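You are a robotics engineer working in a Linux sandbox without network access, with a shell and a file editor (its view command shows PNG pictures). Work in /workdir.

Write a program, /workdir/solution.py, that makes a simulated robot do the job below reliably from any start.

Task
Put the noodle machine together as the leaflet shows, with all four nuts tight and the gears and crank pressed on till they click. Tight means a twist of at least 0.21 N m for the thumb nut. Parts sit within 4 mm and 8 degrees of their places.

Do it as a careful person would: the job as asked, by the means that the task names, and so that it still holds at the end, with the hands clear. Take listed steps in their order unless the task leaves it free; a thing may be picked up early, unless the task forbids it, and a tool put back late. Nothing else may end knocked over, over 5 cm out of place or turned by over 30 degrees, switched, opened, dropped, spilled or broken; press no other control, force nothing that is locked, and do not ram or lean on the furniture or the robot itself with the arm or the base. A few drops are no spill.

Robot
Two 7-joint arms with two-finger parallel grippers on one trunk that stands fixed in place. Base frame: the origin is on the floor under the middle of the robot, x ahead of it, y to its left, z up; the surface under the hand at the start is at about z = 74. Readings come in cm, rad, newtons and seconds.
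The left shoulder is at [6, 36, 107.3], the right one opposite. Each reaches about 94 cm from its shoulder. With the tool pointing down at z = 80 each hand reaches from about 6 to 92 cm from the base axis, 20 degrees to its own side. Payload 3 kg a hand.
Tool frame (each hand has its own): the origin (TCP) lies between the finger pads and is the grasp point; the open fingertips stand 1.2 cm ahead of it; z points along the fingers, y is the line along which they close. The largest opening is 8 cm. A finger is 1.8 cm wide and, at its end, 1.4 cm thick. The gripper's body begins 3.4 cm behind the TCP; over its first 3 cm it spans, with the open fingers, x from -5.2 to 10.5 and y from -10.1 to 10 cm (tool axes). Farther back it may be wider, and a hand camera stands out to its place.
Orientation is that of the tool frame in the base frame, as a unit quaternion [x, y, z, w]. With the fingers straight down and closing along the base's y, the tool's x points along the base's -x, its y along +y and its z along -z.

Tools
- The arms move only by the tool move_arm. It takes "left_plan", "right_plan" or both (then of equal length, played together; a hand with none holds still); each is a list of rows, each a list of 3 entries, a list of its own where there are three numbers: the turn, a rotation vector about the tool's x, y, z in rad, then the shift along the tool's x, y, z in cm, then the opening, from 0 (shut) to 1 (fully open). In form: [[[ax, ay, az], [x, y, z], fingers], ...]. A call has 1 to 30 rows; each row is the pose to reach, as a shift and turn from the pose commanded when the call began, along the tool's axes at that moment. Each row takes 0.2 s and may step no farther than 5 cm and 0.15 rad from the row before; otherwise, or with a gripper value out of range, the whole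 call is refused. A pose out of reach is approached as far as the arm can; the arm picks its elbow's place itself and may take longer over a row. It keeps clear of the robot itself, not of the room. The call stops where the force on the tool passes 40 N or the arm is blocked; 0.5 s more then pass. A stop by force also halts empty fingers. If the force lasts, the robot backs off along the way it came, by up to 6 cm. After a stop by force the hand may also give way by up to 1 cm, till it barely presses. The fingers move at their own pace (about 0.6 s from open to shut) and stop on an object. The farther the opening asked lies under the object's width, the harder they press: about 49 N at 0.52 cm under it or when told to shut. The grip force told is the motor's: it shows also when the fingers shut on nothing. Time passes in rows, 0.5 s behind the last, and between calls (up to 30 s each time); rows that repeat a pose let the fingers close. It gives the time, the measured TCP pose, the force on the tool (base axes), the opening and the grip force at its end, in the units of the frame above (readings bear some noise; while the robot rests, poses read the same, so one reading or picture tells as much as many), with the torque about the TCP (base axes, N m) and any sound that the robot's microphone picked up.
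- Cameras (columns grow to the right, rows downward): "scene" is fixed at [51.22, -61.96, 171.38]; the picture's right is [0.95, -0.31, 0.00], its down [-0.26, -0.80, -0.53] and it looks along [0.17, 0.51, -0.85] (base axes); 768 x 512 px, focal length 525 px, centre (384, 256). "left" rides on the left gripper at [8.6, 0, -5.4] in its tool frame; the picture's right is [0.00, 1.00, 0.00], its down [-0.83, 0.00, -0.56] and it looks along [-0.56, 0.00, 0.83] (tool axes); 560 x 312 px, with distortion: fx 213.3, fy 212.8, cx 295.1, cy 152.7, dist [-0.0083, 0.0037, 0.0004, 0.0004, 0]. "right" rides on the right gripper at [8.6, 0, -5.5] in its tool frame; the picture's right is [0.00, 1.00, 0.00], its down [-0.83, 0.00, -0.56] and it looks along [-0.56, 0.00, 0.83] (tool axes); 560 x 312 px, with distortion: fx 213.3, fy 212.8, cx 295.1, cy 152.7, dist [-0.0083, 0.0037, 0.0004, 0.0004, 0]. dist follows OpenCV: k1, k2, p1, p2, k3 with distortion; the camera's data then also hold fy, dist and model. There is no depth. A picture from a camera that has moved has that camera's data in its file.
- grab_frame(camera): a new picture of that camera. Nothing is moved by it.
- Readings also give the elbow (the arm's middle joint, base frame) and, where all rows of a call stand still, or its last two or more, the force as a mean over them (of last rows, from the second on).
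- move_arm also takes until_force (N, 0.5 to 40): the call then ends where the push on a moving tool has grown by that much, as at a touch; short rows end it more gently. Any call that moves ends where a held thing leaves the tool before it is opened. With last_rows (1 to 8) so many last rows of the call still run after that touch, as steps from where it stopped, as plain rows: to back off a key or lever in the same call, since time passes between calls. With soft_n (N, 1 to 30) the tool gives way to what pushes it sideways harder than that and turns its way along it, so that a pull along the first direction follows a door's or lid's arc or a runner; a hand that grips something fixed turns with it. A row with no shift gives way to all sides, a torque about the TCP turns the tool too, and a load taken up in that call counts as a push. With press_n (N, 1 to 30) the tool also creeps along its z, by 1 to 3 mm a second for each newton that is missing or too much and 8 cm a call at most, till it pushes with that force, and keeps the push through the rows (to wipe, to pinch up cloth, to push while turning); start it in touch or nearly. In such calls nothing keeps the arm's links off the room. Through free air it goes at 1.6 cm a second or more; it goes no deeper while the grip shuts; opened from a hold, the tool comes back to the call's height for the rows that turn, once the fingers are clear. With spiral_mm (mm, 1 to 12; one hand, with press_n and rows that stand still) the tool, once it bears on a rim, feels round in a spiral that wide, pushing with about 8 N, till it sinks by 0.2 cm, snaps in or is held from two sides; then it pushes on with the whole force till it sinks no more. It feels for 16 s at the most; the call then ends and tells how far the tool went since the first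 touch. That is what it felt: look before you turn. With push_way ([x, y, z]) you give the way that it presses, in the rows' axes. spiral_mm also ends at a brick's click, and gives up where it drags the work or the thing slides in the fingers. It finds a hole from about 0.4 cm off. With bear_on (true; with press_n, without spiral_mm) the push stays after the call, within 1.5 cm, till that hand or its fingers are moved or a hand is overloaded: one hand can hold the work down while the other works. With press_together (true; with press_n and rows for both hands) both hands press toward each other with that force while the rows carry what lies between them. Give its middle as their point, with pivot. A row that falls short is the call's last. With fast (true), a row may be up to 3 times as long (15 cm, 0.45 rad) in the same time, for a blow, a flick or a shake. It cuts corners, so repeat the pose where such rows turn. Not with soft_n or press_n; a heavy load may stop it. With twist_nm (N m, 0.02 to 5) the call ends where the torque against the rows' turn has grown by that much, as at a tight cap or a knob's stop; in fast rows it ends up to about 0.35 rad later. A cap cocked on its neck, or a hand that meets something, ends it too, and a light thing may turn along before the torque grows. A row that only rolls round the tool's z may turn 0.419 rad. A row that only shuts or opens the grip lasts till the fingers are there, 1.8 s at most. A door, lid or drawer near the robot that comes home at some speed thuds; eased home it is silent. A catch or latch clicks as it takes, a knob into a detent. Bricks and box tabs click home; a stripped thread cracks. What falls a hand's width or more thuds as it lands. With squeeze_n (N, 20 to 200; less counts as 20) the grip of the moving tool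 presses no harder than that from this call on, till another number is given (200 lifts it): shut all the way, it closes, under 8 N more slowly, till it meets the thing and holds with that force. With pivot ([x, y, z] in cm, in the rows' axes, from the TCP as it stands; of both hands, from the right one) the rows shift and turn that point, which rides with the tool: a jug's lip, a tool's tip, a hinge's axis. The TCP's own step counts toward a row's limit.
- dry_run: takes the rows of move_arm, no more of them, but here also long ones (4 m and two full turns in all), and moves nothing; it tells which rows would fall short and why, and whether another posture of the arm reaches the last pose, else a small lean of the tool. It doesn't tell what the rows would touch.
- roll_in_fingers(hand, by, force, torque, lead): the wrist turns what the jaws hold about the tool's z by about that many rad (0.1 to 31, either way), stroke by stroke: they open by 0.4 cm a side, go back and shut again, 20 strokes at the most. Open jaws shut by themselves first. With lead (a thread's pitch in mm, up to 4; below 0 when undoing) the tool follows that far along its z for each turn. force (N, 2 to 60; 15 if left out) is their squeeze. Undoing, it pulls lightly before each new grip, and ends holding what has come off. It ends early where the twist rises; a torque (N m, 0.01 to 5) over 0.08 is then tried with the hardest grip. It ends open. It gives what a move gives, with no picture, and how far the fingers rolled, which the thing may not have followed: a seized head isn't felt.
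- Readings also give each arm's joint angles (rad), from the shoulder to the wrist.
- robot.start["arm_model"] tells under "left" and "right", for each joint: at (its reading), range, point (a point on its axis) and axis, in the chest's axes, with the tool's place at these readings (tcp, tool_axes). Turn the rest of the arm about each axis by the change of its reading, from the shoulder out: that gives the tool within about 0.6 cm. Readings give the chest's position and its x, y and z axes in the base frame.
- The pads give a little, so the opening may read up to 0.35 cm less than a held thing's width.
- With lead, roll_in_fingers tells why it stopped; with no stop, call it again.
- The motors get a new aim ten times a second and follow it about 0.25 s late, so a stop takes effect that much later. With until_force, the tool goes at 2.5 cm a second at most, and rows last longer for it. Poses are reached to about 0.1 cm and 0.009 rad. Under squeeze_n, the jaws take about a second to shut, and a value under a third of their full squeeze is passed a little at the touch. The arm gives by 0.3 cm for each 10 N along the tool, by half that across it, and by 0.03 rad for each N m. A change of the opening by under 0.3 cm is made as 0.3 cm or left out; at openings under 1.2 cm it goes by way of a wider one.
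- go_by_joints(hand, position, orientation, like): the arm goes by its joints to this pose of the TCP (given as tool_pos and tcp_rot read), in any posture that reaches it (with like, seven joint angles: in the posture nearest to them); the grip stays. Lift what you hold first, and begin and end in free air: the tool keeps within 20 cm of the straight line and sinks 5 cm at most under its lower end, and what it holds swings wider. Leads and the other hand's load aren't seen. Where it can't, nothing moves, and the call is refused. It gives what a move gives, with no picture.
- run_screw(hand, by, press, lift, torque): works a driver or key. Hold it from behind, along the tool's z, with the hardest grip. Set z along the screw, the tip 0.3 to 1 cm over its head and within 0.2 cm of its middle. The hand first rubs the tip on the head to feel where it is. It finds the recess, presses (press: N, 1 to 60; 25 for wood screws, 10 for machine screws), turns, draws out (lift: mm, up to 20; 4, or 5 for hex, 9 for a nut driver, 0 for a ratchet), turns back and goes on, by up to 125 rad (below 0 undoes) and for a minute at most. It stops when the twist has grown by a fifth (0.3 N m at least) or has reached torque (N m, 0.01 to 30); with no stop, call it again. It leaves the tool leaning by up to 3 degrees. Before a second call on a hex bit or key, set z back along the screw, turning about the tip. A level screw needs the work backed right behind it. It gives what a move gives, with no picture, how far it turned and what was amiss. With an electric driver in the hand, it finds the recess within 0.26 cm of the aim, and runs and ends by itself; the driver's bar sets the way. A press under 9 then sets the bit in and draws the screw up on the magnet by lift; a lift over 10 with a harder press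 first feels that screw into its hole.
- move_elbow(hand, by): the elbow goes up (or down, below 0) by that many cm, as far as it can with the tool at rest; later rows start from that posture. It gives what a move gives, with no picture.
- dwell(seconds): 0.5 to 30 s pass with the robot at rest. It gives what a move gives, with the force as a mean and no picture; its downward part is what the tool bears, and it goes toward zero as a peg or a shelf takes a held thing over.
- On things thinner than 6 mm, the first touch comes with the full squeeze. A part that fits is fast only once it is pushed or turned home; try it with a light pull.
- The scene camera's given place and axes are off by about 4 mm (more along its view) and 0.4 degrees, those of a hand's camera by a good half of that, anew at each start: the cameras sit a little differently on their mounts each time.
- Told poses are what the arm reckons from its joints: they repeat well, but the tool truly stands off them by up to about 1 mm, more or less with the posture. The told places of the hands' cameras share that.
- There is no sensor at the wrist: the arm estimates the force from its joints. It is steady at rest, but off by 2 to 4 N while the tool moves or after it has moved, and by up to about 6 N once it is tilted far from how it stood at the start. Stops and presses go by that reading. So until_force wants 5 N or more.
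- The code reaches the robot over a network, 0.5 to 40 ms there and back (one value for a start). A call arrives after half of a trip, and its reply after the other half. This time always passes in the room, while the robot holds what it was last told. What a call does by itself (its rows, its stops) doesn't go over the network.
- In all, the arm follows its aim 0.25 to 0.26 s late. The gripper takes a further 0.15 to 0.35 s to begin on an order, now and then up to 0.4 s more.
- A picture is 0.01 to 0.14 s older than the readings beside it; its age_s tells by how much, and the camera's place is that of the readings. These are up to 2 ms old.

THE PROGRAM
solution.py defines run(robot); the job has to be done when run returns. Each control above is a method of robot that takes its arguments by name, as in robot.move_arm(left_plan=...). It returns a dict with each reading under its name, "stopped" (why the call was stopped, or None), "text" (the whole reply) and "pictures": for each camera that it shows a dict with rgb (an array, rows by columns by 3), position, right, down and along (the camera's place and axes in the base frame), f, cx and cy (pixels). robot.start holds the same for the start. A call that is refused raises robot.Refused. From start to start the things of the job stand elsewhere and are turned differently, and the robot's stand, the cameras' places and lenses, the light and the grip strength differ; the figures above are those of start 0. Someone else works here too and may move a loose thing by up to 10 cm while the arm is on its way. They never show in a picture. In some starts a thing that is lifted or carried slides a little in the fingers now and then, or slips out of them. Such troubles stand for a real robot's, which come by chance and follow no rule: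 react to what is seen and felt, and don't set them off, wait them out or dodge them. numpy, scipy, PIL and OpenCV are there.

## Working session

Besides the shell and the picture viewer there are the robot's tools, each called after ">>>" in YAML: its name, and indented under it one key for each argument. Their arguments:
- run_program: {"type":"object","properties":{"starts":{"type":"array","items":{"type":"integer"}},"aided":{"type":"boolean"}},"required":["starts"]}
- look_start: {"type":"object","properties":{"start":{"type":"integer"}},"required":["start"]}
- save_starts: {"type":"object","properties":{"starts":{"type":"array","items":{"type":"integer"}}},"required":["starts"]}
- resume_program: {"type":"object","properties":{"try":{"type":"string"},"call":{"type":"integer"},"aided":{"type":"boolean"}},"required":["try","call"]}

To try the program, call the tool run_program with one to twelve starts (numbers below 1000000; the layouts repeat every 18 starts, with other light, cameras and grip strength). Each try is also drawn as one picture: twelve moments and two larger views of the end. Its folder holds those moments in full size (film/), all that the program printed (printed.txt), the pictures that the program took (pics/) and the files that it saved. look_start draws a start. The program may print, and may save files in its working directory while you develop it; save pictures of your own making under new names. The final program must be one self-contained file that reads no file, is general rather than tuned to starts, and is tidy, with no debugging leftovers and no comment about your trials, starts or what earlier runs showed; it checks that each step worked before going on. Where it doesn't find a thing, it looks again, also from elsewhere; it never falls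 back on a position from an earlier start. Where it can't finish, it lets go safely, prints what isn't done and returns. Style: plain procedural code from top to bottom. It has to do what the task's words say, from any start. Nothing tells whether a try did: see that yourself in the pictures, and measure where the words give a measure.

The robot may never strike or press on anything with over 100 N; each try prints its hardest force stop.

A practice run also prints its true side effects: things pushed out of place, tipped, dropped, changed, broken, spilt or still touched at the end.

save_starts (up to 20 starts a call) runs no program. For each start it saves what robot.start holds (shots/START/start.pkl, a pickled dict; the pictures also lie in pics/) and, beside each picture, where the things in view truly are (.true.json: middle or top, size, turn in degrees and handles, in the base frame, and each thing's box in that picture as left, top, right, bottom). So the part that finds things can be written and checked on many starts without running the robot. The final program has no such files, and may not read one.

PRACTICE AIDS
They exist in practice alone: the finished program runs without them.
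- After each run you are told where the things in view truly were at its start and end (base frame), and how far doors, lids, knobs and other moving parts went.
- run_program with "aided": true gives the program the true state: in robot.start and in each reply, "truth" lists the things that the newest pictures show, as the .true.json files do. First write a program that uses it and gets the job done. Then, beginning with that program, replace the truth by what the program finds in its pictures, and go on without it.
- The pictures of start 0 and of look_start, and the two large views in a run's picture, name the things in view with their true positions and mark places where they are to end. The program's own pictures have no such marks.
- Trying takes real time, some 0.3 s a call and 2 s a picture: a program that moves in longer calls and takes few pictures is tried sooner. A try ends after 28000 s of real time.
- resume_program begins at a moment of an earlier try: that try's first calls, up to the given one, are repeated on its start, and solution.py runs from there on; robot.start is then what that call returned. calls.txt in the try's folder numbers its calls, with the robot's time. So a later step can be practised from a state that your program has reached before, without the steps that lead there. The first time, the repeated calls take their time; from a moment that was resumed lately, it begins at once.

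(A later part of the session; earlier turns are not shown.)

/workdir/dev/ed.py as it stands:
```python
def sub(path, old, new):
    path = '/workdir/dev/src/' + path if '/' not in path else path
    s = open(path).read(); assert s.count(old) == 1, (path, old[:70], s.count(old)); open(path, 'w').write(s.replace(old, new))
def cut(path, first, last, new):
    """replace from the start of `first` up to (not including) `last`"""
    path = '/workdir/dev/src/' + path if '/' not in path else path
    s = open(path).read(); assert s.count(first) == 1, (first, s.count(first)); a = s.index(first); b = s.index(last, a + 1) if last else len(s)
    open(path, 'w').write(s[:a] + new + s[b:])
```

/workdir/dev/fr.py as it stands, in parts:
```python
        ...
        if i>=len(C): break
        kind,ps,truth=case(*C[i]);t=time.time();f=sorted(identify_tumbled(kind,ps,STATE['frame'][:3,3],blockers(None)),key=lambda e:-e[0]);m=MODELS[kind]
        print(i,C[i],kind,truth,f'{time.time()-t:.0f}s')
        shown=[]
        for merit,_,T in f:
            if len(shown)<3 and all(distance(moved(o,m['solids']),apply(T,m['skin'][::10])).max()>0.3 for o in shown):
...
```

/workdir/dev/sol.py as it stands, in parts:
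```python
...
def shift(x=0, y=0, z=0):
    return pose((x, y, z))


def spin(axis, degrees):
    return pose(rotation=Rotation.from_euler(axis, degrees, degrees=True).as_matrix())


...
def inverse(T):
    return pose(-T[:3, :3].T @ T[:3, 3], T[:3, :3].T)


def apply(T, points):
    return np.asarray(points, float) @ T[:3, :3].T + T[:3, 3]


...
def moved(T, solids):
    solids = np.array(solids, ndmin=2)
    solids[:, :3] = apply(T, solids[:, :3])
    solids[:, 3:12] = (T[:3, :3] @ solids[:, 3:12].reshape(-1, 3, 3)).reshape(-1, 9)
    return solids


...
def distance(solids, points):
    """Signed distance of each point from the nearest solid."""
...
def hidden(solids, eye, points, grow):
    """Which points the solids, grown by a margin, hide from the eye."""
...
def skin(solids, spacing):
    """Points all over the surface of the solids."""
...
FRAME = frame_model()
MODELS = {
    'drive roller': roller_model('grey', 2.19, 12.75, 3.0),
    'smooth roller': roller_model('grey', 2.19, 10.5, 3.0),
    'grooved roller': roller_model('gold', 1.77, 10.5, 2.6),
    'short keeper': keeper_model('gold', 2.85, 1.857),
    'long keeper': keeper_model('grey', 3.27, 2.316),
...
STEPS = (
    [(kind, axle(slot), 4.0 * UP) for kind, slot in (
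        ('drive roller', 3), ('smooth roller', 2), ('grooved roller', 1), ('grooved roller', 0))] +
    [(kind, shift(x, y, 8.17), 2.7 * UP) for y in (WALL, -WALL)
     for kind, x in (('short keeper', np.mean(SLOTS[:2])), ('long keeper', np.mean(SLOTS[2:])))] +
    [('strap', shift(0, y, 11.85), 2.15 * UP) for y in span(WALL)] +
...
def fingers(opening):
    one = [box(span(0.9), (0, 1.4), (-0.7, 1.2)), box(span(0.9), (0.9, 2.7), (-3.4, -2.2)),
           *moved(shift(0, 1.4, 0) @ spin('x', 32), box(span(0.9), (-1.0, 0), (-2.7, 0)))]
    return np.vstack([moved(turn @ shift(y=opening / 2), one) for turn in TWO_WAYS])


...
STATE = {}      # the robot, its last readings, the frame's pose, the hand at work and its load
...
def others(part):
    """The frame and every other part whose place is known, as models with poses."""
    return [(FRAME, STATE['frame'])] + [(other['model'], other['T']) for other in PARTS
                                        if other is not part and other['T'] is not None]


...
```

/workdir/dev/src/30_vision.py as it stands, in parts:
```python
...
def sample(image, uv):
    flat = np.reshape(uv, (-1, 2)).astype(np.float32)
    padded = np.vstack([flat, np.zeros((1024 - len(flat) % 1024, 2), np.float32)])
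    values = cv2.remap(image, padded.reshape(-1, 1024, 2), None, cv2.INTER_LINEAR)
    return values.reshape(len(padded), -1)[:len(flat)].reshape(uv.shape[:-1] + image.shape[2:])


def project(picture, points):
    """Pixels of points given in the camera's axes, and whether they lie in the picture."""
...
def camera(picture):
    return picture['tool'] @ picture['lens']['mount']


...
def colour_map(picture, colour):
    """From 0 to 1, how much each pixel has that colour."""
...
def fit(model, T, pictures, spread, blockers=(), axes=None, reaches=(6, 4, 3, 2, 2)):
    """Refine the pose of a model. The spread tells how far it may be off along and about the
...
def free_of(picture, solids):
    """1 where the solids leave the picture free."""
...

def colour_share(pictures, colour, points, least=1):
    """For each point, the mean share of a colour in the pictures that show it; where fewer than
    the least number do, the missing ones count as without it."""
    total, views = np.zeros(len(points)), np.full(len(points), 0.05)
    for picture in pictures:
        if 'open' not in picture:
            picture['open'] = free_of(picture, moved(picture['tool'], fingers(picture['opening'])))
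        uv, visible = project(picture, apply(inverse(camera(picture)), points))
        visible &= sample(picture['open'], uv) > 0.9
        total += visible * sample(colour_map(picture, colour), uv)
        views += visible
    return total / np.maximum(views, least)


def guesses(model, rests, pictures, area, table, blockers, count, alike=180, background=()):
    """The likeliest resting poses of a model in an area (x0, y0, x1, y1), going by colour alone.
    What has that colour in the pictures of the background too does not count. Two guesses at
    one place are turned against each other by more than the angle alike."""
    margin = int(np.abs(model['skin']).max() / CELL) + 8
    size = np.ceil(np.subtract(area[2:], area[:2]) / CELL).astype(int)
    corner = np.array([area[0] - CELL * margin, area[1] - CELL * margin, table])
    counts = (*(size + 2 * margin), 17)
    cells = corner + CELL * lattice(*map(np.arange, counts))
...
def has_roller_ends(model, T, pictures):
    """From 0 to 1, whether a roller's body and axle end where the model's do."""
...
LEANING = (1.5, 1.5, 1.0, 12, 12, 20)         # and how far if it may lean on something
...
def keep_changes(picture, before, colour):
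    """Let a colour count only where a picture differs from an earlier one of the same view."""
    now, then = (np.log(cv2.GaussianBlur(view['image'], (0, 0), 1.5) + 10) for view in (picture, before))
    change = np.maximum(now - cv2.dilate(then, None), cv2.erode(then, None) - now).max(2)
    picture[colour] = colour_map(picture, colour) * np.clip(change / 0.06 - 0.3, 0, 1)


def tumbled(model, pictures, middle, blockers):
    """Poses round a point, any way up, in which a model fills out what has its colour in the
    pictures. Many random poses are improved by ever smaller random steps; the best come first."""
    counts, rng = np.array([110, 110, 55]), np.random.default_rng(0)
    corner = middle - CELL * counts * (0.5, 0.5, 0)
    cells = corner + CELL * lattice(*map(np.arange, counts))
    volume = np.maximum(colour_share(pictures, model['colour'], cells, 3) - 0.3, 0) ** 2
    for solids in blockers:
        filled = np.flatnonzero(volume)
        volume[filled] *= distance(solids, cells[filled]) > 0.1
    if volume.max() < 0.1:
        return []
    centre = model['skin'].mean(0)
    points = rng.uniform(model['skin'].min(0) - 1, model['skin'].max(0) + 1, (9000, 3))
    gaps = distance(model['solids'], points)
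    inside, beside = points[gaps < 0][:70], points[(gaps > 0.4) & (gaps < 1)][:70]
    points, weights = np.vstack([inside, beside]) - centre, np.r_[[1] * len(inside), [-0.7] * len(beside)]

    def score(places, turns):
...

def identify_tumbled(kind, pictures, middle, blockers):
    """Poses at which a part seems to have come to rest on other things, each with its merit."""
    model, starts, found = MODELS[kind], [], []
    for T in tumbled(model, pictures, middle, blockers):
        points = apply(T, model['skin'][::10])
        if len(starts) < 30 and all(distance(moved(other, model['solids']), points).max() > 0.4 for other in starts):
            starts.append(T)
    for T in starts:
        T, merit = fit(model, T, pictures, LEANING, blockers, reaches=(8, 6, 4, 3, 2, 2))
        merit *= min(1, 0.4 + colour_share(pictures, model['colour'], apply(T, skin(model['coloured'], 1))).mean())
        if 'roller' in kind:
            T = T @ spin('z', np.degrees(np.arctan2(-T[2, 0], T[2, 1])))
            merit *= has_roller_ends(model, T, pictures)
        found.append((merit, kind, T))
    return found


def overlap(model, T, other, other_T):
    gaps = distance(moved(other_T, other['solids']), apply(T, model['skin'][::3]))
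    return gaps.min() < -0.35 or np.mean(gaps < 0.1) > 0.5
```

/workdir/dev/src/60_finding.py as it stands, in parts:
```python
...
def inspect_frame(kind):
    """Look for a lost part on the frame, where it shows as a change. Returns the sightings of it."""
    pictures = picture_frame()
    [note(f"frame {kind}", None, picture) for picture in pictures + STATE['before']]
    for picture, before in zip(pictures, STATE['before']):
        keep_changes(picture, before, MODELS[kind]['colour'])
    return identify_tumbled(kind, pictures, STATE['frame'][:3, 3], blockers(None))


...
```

View /workdir/pics/b.png

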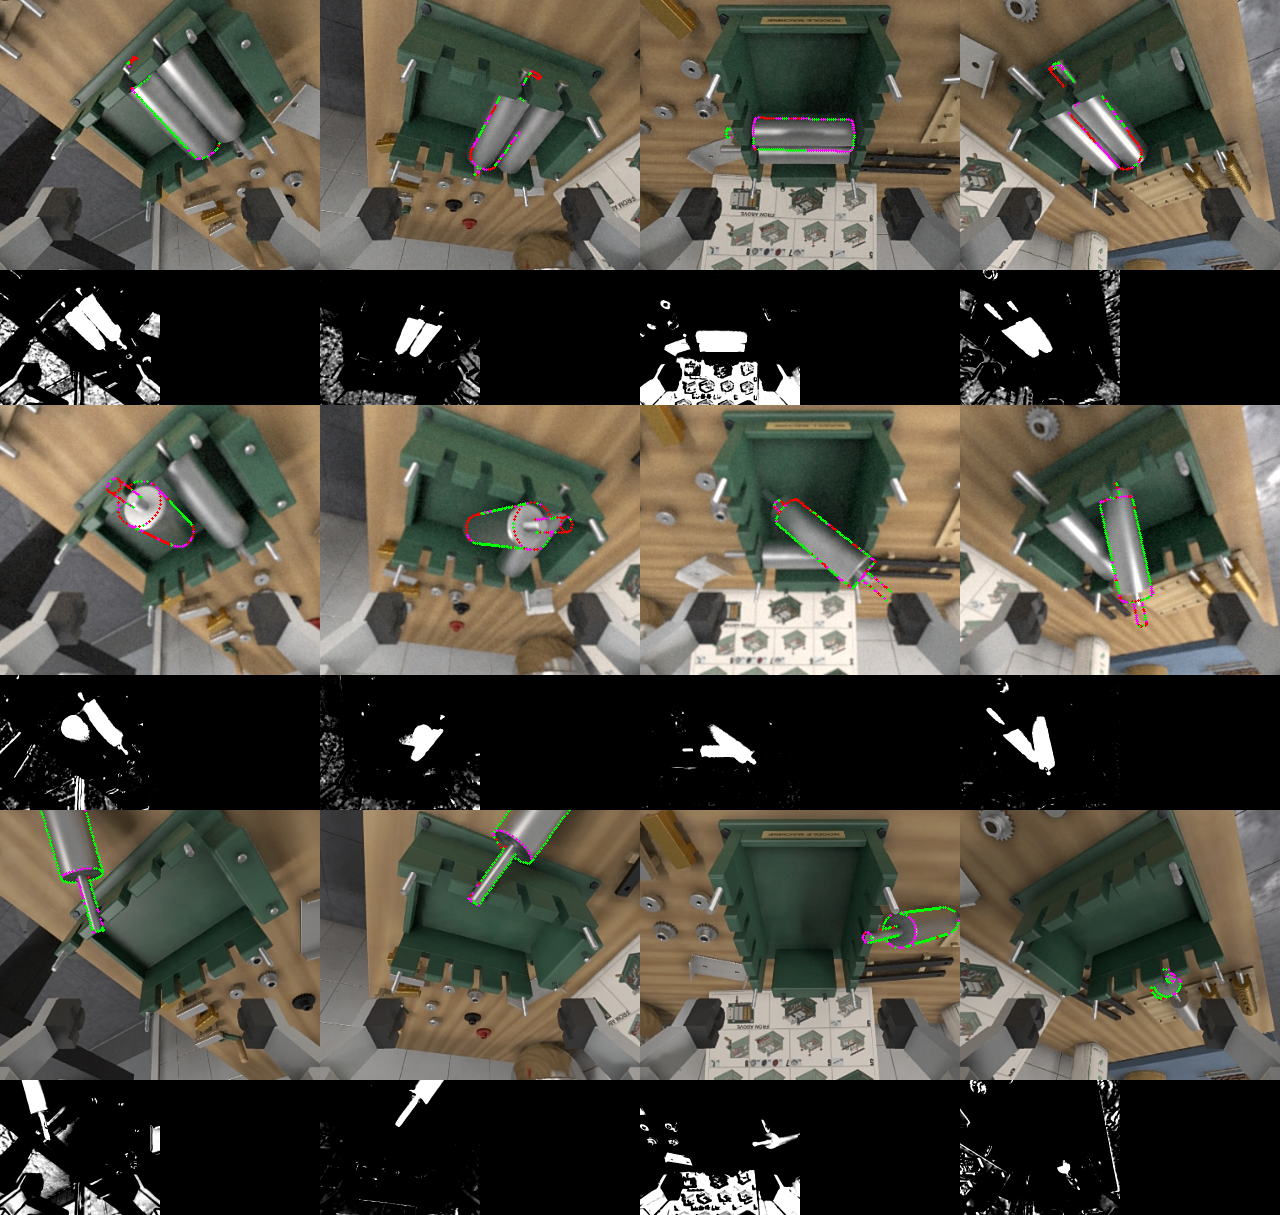

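View /workdir/pics/a.png

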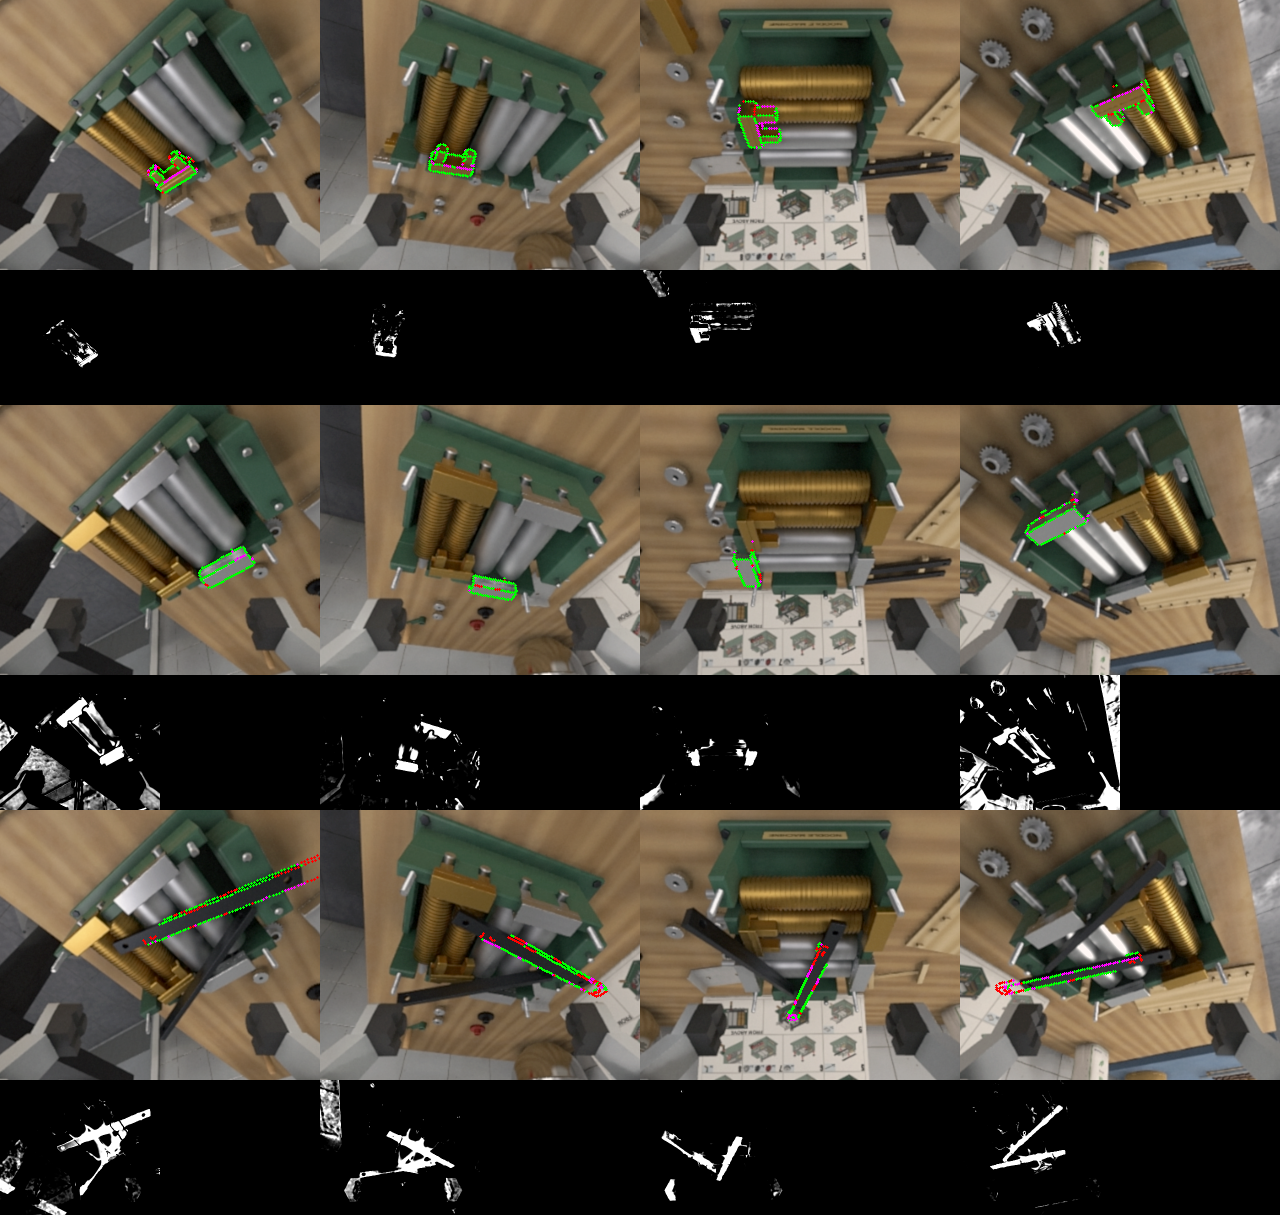

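```bash
cd /workdir/dev; python3 - <<'E'
from ed import *
cut('30_vision.py','def colour_share(','def guesses(','''def colour_share(pictures, colour, points, least=1, blockers=()):
    """For each point, the mean share of a colour in the pictures that show it; where fewer than
    the least number do, the missing ones count as without it."""
    total, views = np.zeros(len(points)), np.full(len(points), 0.05)
    for picture in pictures:
        if 'open' not in picture:
            picture['open'] = free_of(picture, moved(picture['tool'], fingers(picture['opening'])))
        uv, visible = project(picture, apply(inverse(camera(picture)), points))
        visible &= sample(picture['open'], uv) > 0.9
        for solid in (solid for solids in blockers for solid in solids):
            visible[visible] = ~hidden(solid[None], camera(picture)[:3, 3], points[visible], 0.1)
        total += visible * sample(colour_map(picture, colour), uv)
        views += visible
    return total / np.maximum(views, least)


''')
sub('30_vision.py','''    change = np.maximum(now - cv2''','''    now -= np.median(now - then, (0, 1))
    change = np.maximum(now - cv2''')
cut('30_vision.py','''    volume = np.maximum(colour_share(pictures, model['colour'], cells, 3)''','''    if volume.max() < 0.1''','''    volume = colour_share(pictures, model['colour'], cells, len(pictures)) > 0.3
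    volume, filled = np.zeros(len(cells)), np.flatnonzero(volume)
    volume[filled] = colour_share(pictures, model['colour'], cells[filled], 2.5, blockers) ** 3
''')
cut('30_vision.py','def identify_tumbled(','def overlap(','''def top_up(kind, T):
    """Of the poses in which a roller or a strap looks the same, the one with its top side up."""
    if 'roller' in kind:
        return T @ spin('z', np.degrees(np.arctan2(-T[2, 0], T[2, 1])))
    return T @ shift(z=0.8) @ spin('x', 180) if kind == 'strap' and T[2, 2] < 0 else T


def identify_tumbled(kind, pictures, middle, blockers, seats):
    """Poses at which a part seems to have come to rest on other things or in one of its seats,
    each with its merit. A long part is also tried farther along itself, a roller end for end."""
    model, starts = MODELS[kind], list(seats)

    def sighting(T):
        T, merit = fit(model, T, pictures, LEANING, blockers, reaches=(8, 6, 4, 3, 2, 2))
        surface = apply(T, skin(model['coloured'], 1))
        surface = surface[distance(np.vstack(blockers), surface) > 0.2]
        merit *= min(1, 0.4 + colour_share(pictures, model['colour'], surface, 1, blockers).sum() / (len(surface) + 1))
        return merit * (has_roller_ends(model, T, pictures) if 'roller' in kind else 1) ** 0.4, kind, top_up(kind, T)

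    for T in tumbled(model, pictures, middle, blockers):
        if len(starts) < 30 and all(misfit(model, T, other) > 0.4 for other in starts):
            starts.append(T)
    found = sorted(map(sighting, starts), key=lambda entry: -entry[0])
    ways = [shift(x=along) for along in np.arange(-4, 4.1, 0.8)] if kind == 'strap' else []
    if 'roller' in kind:
        ways = [shift(z=along) @ spin('y', flip) for along in np.arange(-3.2, 3.3, 0.8) for flip in (0, 180)]
    return found + [sighting(T @ way) for _, _, T in found[:2] for way in ways]


def misfit(model, T, other_T):
    """How far a part at one pose stands out of the room that it takes at another."""
    return distance(moved(other_T, model['solids']), apply(T, model['skin'][::3])).max()


''')
sub('30_vision.py','''    return gaps.min() < -0.35 or np.mean(gaps < 0.1) > 0.5''','''    return gaps.min() < -0.35 or other is not FRAME and np.mean(gaps < 0.1) > 0.5''')
sub('60_finding.py','''    return identify_tumbled(kind, pictures, STATE['frame'][:3, 3], blockers(None))''','''    seats = [STATE['frame'] @ T for name, T, _ in STEPS if name == kind]
    return identify_tumbled(kind, pictures, STATE['frame'][:3, 3], blockers(None), seats)''')
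s=open('fr.py').read().replace("blockers(None)),key=","blockers(None),[STATE['frame']@T for n,T,_ in STEPS if n==kind]),key=").replace("for merit,_,T in f:","f=[e for e in f if not any(overlap(m,e[2],*o) for o in others(None))]\n        for merit,_,T in f:");open('fr.py','w').write(s)
E
sh build.sh; (OMP_NUM_THREADS=1 python3 fr.py "range(10)" > ma.txt 2>&1 & OMP_NUM_THREADS=1 python3 fr.py "range(10,20)" > mb.txt 2>&1; wait); cat ma.txt mb.txt
```

```text
0 ('036_start110', 7) smooth roller [([71.2, -3.9, 81.5], 90, 180.0)] 8s
     0.68 edge 0.74 col 0.61 [71.3 -3.4 81.5] [ 0. -1. -0.] 
     0.40 edge 0.57 col 0.61 [71.3 -4.5 81.5] [0. 1. 0.] 
     0.37 edge 0.65 col 0.61 [71.2 -2.8 81.5] [-0.  1. -0.] 
1 ('036_start111', 8) grooved roller [([66.7, 3.8, 86.5], 90, 0.0)] 8s
     0.58 edge 0.73 col 0.46 [66.7  4.3 86.5] [ 0. -1. -0.] 
     0.39 edge 0.52 col 0.46 [66.6  4.8 86.5] [-0.01 -1.    0.04] 
     0.33 edge 0.58 col 0.44 [66.6  3.5 86.5] [-0.  1.  0.] 
2 ('036_start111', 23) short keeper [([58.9, -17.1, 75.9], 0, -85.0), ([66.8, -8.0, 84.3], 90, 180.0)] 3s
     0.63 edge 0.68 col 0.52 [66.8 -8.3 84.3] [-0.   -1.    0.02] 
     0.48 edge 0.55 col 0.53 [66.8 -8.3 84.5] [ 0.01 -0.98  0.21] 
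     0.43 edge 0.46 col 0.54 [66.8 -8.1 84.8] [-0.01 -0.93 -0.36] 
3 ('036_start111', 37) short keeper [([64.8, 4.5, 84.0], 0, 90.0), ([66.8, -8.0, 84.3], 90, 180.0)] 3s
     0.62 edge 0.69 col 0.51 [66.8 -8.4 84.3] [-0.   -1.    0.01] 
     0.43 edge 0.46 col 0.52 [66.8 -8.2 84.8] [-0.01 -0.94 -0.35] 
     0.38 edge 0.42 col 0.52 [66.8 -8.3 85.1] [ 0.05 -0.93  0.36] 
4 ('036_start111', 45) short keeper [([64.8, 4.5, 84.0], 0, 90.0), ([66.8, -8.0, 84.3], 90, 180.0)] 4s
     0.66 edge 0.71 col 0.53 [66.8 -8.4 84.3] [-0.   -1.    0.02] 
     0.51 edge 0.57 col 0.53 [66.8 -8.3 84.5] [ 0.01 -0.99  0.15] 
     0.48 edge 0.53 col 0.54 [66.7 -8.2 84.5] [-0.05 -1.    0.04] 
5 ('036_start111', 61) long keeper [([73.5, 4.4, 84.0], 0, 90.0), ([73.5, -10.5, 84.0], 0, -90.0)] 4s
     0.54 edge 0.58 col 0.63 [ 73.5 -10.4  84.6] [ 0.04 -0.05  1.  ] 
     0.44 edge 0.44 col 0.65 [ 73.5 -10.9  85.1] [-0.02  0.82  0.57] 
     0.41 edge 0.41 col 0.62 [74.  -9.8 85.8] [-0.03 -0.85 -0.53] 
6 ('036_start111', 79) long keeper [([73.5, 4.4, 84.0], 0, 90.0), ([73.5, -10.5, 84.0], 0, -90.0)] 4s
     0.47 edge 0.47 col 0.64 [ 73.5 -10.8  85.1] [-0.03  0.84  0.54] 
     0.45 edge 0.46 col 0.63 [ 73.5 -10.1  84.9] [0.02 0.12 0.99] 
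     0.38 edge 0.39 col 0.60 [73.5 -9.7 85.4] [ 0.   -0.54  0.84] 
7 ('036_start111', 102) long keeper [([73.5, 4.4, 84.0], 0, 90.0), ([62.9, -16.3, 75.0], 90, 40.0)] 3s
     0.17 edge 0.25 col 0.40 [73.7  4.9 86.7] [ 0.14 -0.97 -0.17] 
8 ('036_start111', 131) strap [([75.1, -2.4, 84.2], 2, -20.0)] 8s
     0.68 edge 0.67 col 0.67 [75.1 -2.4 84.2] [-0.04  0.    1.  ] 
     0.61 edge 0.57 col 0.66 [76.  -2.8 84.2] [-0.03  0.02  1.  ] 
     0.60 edge 0.55 col 0.65 [76.5 -3.  84.2] [-0.03  0.02  1.  ] 
9 ('036_start111', 141) strap [([75.3, -1.9, 84.2], 2, -14.0), ([70.6, -8.9, 85.6], 94, 21.0)] 8s
     0.43 edge 0.50 col 0.47 [71.  -8.5 85.7] [-0.26  0.87  0.42] 
     0.42 edge 0.48 col 0.49 [70.5 -9.  85.6] [-0.11  0.65  0.75] 
     0.42 edge 0.49 col 0.46 [70.5 -8.8 85.8] [-0.26  0.87  0.43] 
10 ('036_start111', 168) strap [([75.3, -1.9, 84.2], 2, -14.0), ([70.6, -8.9, 85.6], 94, 21.0)] 7s
     0.45 edge 0.55 col 0.56 [70.6 -9.  85.6] [-0.36  0.93  0.05] 
     0.44 edge 0.49 col 0.49 [71.2 -8.7 85.4] [-0.12  0.67  0.74] 
     0.43 edge 0.49 col 0.49 [70.5 -9.  85.6] [-0.12  0.67  0.73] 
11 ('036_start111', 189) strap [([75.3, -1.9, 84.2], 2, -14.0), ([69.6, -10.5, 86.2], 175, -180.0)] 7s
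     0.69 edge 0.69 col 0.67 [75.3 -2.  84.2] [-0.03  0.01  1.  ] 
     0.61 edge 0.56 col 0.62 [73.4 -1.5 84.1] [-0.03  0.02  1.  ] 
     0.59 edge 0.59 col 0.66 [74.7 -1.8 84.1] [-0.03  0.    1.  ] 
12 ('036_start112', 5) smooth roller [([70.3, -2.5, 81.9], 131, 83.0)] 9s
     0.33 edge 0.57 col 0.57 [70.5 -1.6 82.7] [0.17 0.73 0.66] 
     0.32 edge 0.45 col 0.57 [70.7 -0.8 83.4] [0.17 0.73 0.67] 
     0.31 edge 0.63 col 0.58 [70.4 -2.  82.3] [-0.17 -0.73 -0.66] 
13 ('036_start112', 22) smooth roller [([70.3, -2.5, 81.9], 131, 83.0)] 10s
     0.31 edge 0.57 col 0.57 [70.5 -1.6 82.7] [0.17 0.73 0.66] 
     0.30 edge 0.45 col 0.57 [70.7 -0.9 83.4] [0.18 0.73 0.66] 
     0.30 edge 0.62 col 0.57 [70.4 -2.  82.4] [-0.17 -0.73 -0.66] 
14 ('036_start112', 39) smooth roller [([70.3, -2.5, 81.9], 131, 83.0)] 9s
     0.33 edge 0.59 col 0.57 [70.5 -1.5 82.8] [0.17 0.73 0.66] 
     0.31 edge 0.65 col 0.57 [70.4 -2.  82.4] [-0.17 -0.73 -0.66] 
     0.28 edge 0.46 col 0.57 [70.7 -0.9 83.3] [0.18 0.73 0.66] 
15 ('036_start113', 5) smooth roller [([71.2, 3.4, 86.9], 90, 1.0)] 10s
     0.67 edge 0.72 col 0.72 [71.2  4.  86.9] [ 0.01 -1.   -0.  ] 
     0.33 edge 0.50 col 0.72 [71.2  2.8 86.9] [-0.01  1.    0.  ] 
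     0.31 edge 0.65 col 0.70 [71.2  4.6 86.9] [-0.01  1.    0.  ] 
16 ('036_start113', 20) grooved roller [([66.7, -4.0, 81.5], 90, 180.0), ([63.0, -3.9, 81.5], 90, 180.0)] 9s
     0.50 edge 0.66 col 0.53 [63.  -3.4 81.5] [ 0. -1. -0.] 
     0.32 edge 0.55 col 0.54 [63.  -2.6 81.5] [ 0.    1.   -0.01] 
     0.31 edge 0.54 col 0.52 [63.  -3.  81.5] [-0.    1.   -0.01] 
17 ('036_start114', 2) drive roller [([69.9, 12.6, 80.1], 60, 160.0)] 7s
     0.47 edge 0.74 col 0.49 [70.3 13.6 79.6] [-0.34 -0.8   0.49] 
     0.37 edge 0.71 col 0.50 [70.7 14.7 78.9] [ 0.34  0.8  -0.49] 
     0.33 edge 0.63 col 0.49 [70.6 14.3 79.1] [ 0.34  0.8  -0.49] 
18 ('036_start114', 32) smooth roller [([71.2, -3.9, 81.5], 90, 180.0)] 8s
     0.71 edge 0.77 col 0.62 [71.2 -3.3 81.5] [-0. -1. -0.] 
     0.40 edge 0.61 col 0.62 [71.3 -4.4 81.4] [0. 1. 0.] 
     0.39 edge 0.68 col 0.62 [71.2 -2.7 81.5] [-0.  1.  0.] 
19 ('036_start118', 8) grooved roller [([66.7, 6.1, 81.5], 90, 0.0)] 7s
     0.55 edge 0.68 col 0.48 [66.6  6.7 81.4] [ 0.   -1.   -0.01] 
     0.36 edge 0.59 col 0.48 [66.6  7.4 81.4] [-0.    1.    0.01] 
     0.34 edge 0.60 col 0.49 [66.6  6.9 81.4] [-0.    1.    0.02] 
```

```bash
cd /workdir/dev; ls; wc -l src/*
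```

```text
P005.pkl
Pall_cam.pkl
Pall_tool.pkl
build.sh
det.pkl
dimfit.py
e1.py
e2.py
e3.py
e4.py
e5.py
ed.py
f_all.py
f_all2.py
f_frame.py
f_parts.py
final.py
final_035.py
fitdim.py
fr.py
geo.py
hook.py
kin.py
lay0.pkl
lay1.pkl
leaf.py
leaf2.py
lg.sh
lib0.py
lib1.py
m1.py
m12.py
m2.py
m3.py
m4.py
m5.py
m6.py
m7.py
ma.txt
mb.txt
mo.py
mock.py
mock_before.txt
o1.txt
o2.txt
ot.py
pv.py
ra.txt
rb.txt
rp.py
slips.py
sol.py
sol2.py
src
src_026
src_029
src_031
src_034
src_035
t1.py
t10.py
t11.py
t12.py
t13.py
t14.py
t15.py
t16.py
t17.py
t18.py
t19.py
t2.py
t20.py
t21.py
t22.py
t23.py
t24.py
t25.py
t26.py
t27.py
t3.py
t30.py
t31.py
t32.py
t33.py
t34.py
t35.py
t36.py
t37.py
t38.py
t39.py
t4.py
t40.py
t41.py
t42.py
t5.py
t6.py
t7.py
t8.py
t9.py
u1.py
u10.py
u2.py
u3.py
u4.py
u5.py
u6.py
u7.py
u8.py
u9.py
vw.py
  184 src/10_geometry.py
  222 src/20_models.py
  413 src/30_vision.py
  359 src/40_planning.py
  229 src/50_moving.py
  186 src/60_finding.py
  348 src/70_job.py
 1941 total
```

```bash
cd /workdir/dev; cat src/60_finding*; 
```

```text
# ------------------------------------------------------------------ finding the things

AREAS = {'right': (52, -62, 98, 2), 'left': (52, 2, 98, 62)}
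SEEN = 0.45             # a part counts as seen where this share of its edges shows
FAINT = 0.3             # this share will do if it shows nowhere better, as in a shadow


def table_views(hand):
    y = 28 * side_of(hand)
    return [shift(x, y, table() + height) @ spin('y', tilt) @ DOWN
            for x, height, tilt in ((66, 30, 15), (64, 18, 15), (78, 18, 5))]


def survey(hand):
    """Picture the table and the frame, and calibrate the hand's camera on the frame."""
    side, lens = side_of(hand), HANDS[hand]['lens']
    pictures = look_from(hand, table_views(hand))
    for x, y in ((66, 4), (60, 12), (72, -4)):
        views = pictures + look_from(hand, [shift(x, side * y, table() + 30) @ spin('y', 15) @ DOWN])
        lens['mount'] = CAMERAS[hand]
        lens['mount'] = find_mount(views)
        frame = guess_frame([views[0], views[-1]], STATE['frame'])
        target = apply(frame, (-1.5, 3, 8))
        views += look_from(hand, [viewpoint(hand, target, away, side * yaw, lean) for away, yaw, lean in (
            (22, 0, 15), (21, 0, -30), (22, -90, -20), (24, -90, 15), (22, 70, -15))])
        HANDS[hand]['frame'], merit = calibrate(views, frame)
        note(f'survey {hand} {merit:.2f}', HANDS[hand]['frame'])
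        if merit > 0.5:
            return pictures
    raise Mishap('the frame is not to be found')


def assign(parts, found, least=SEEN):
    """Give lost parts the best sightings that no other part accounts for."""
    for merit, kind, T in sorted(found, key=lambda entry: -entry[0]):
        lost = [part for part in parts if part['kind'] == kind and part['T'] is None]
        if lost and merit > least and not any(overlap(MODELS[kind], T, *other) for other in others(None)):
            lost[0].update(T=T, merit=merit)
            note(f'spotted {kind} {merit:.2f}', T)


def mask_known(pictures):
    """Blank out the fingers and the things whose place is known."""
    for picture in pictures:
        picture['open'] = free_of(picture, np.vstack([moved(picture['tool'], fingers(8)), *blockers(None)]))
    return pictures


def picture_frame():
    """Pictures of the frame from all round, and from high enough for anything that lies on it."""
    target = apply(STATE['frame'], (0, 0, 9))
    return look_from('left', [viewpoint('left', target, 27, yaw, lean)
                              for yaw, lean in ((-130, 0), (-70, 10), (0, 15), (60, 10))])


def find_everything():
    """Find the frame and the parts. What else the pictures show is background.
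    The table is known to be bare between the small parts."""
    pictures = {hand: survey(hand) for hand in ('right', 'left')}
    STATE['frame'] = HANDS['right']['frame']
    long_parts = [part for part in PARTS if part['kind'].endswith(('roller', 'strap'))]
    small_parts = [part for part in PARTS if not part['kind'].endswith(('roller', 'strap'))]
    for hand, parts in (('left', long_parts), ('right', small_parts)):
        found = []
        for kind, count in Counter(part['kind'] for part in parts).items():
            found += sightings(kind, pictures[hand], AREAS[hand], table(), blockers(None), count)
        assign(parts, found)
    STATE['background'] = {hand: mask_known(views) for hand, views in pictures.items()}
    corners = [part['T'][:3, 3] for part in small_parts if part['T'] is not None]
    corners += list(apply(STATE['frame'], lattice((-11.5, 15), span(9.8), [0])))
    STATE['bare'] = cv2.convexHull(np.float32(corners)[:, :2].copy())


def measure(part, pictures):
    """Measure a resting part once more. Where the pictures show that it is gone, it is lost."""
    before = part['T']
    T, merit = fit_about(part['model'], before, pictures, (1.2, 1.2, 0.1, 0.5, 0.5, 15), blockers(part), AROUND)
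    note(f"close {part['kind']} {merit:.2f}", inverse(before) @ T, pictures[0], T)
    borne_out = merit > SEEN or merit > min(0.33, 0.6 * part['merit']) and apart(before, T)[0] < 0.4
    part.update(T=T if borne_out else None, last=before)


def inspect(kind, spot):
    """Look at a spot from three open sides for a lost part, which may have pushed its neighbours.
    Returns the sightings of it."""
    hand, solids = nearest_hand(spot), np.vstack(blockers(None))

    def blocked(T):
        return strain(hand, T) == np.inf or hidden(solids, (T @ CAMERAS[hand])[:3, 3], spot[None], 0)[0]

    views = {yaw: feasible(hand, viewpoint(hand, spot, 16, yaw, 0)) for yaw in (70, 0, -70, 35, -35, 105, -105)}
    yaws = sorted(views, key=lambda yaw: blocked(views[yaw]))[:3]
    pictures = look_from(hand, [views[yaw] for yaw in sorted(yaws, reverse=True)])
    for other in PARTS:
        if other['T'] is not None and not other['fitted'] and np.linalg.norm(other['T'][:3, 3] - spot) < 8:
            measure(other, pictures)
    [note(f"inspect {kind}", spot_pose, picture) for picture in pictures for spot_pose in [pose(spot)]]
    return identify(kind, pictures, (*(spot[:2] - 2.5), *(spot[:2] + 2.5)), table(), blockers(None))


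def over_frame(T):
    x, y, z = apply(inverse(STATE['frame']), T[:3, 3])
    return abs(x) < 21 and abs(y) < 20 and z > 8


def inspect_frame(kind):
    """Look for a lost part on the frame, where it shows as a change. Returns the sightings of it."""
    pictures = picture_frame()
    [note(f"frame {kind}", None, picture) for picture in pictures + STATE['before']]
    for picture, before in zip(pictures, STATE['before']):
        keep_changes(picture, before, MODELS[kind]['colour'])
    seats = [STATE['frame'] @ T for name, T, _ in STEPS if name == kind]
    return identify_tumbled(kind, pictures, STATE['frame'][:3, 3], blockers(None), seats)


def search(part):
    """Look for a lost part: on the frame if it was lost over it, round where it was last, and
    then all over the table."""
    model, found = part['model'], []
    if 'last' in part and over_frame(part['last']):
        found = inspect_frame(part['kind'])
        assign([part], found)
        if part['T'] is not None:
            return
    rounds = [(hand, table_views(hand), AREAS[hand]) for hand in AREAS]
    if 'last' in part:
        last = part['last'][:3, 3] * (1, 1, 0) + (table() + 2) * UP
        hand = nearest_hand(last)
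        views = [viewpoint(hand, last, 27, yaw, -15) for yaw in (-45, 0, 45)]
        rounds.insert(0, (hand, views, (max(last[0] - 16, AREAS[hand][0]), last[1] - 16, *(last[:2] + 16))))
        rounds.sort(key=lambda entry: entry[0] != hand)
    for hand, views, area in rounds:
        pictures = mask_known(look_from(hand, views))
        background = STATE['background'][hand] if 'last' in part else []
        [note(f"search {part['kind']}", None, picture) for picture in pictures]
        for T, _ in guesses(model, model['rests'], pictures, area, table(), blockers(None), 3, 180, background):
            found += inspect(part['kind'], middle_of(model, T))
            assign([part], found)
            if part['T'] is not None:
                return
    assign([part], found, FAINT)
    if part['T'] is None:
        part['missing'] = True
        print(f"a {part['kind']} is not to be found")


def look_closely(hand, part):
    """Measure a part just before taking it. Returns how it lies off from what was known."""
    measure(part, [look(hand)])
    if part['T'] is None:
        raise Mishap('it is not where it was')
    return part['T'] @ inverse(part['last'])


SLIDES = [shift(x=x, z=z) @ spin('y', angle) for x, z, angle in (
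    (0.6, 0, 0), (-0.6, 0, 0), (0, 0.5, 0), *((0, 0, side * angle) for angle in (7, 16, 28) for side in SIDES))]


def measure_load(hand):
    """Measure how the held part sits in the fingers, where it may have slid or turned, and tell
    whether it could be made out. The grooves in the pads hold an upright round part in their middle."""
    part, picture = STATE['load'], look(hand)
    centred = part['model']['turns'] is ROUND and abs(part['held'][2, 2]) > 0.99
    T, merit = fit_about(part['model'], picture['tool'] @ part['held'], [picture],
                         (0.04 if centred else 0.5, 0.05, 0.3, 0.7, 4, 0.7), blockers(part),
                         SLIDES[2 * centred:], picture['tool'])
    note(f"held {part['kind']} {merit:.2f}", inverse(picture['tool']) @ T @ inverse(part['held']), picture, T)
    if merit > 0.3:
        part['held'] = inverse(picture['tool']) @ T
    return merit > 0.3


def check_seat(hand, part):
    """Make sure by pictures that a part sits in its seat; if not, it counts as loose or lost."""
    seat, pictures = part['T'], []
    for turn in (0, 25):
        pictures += look_from(hand, [shift(z=4) @ tool(hand) @ spin('z', turn)]) if turn else [look(hand)]
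        T, merit = fit(part['model'], seat, pictures, (0.5, 0.5, 0.5, 4, 4, 4), blockers(part))
        note(f"seat {part['kind']} {merit:.2f}", inverse(seat) @ T, pictures[-1], T)
        off, turned = apart(T, pose(part.get('proud', 0) * UP) @ seat)
        if merit > 0.35 and off < 0.35 + 0.4 * (part['kind'] == 'nut') and turned < 5:
            return
    part.update(T=T if merit > SEEN else None, last=seat, fitted=False)
    raise Mishap('it does not sit right')
```

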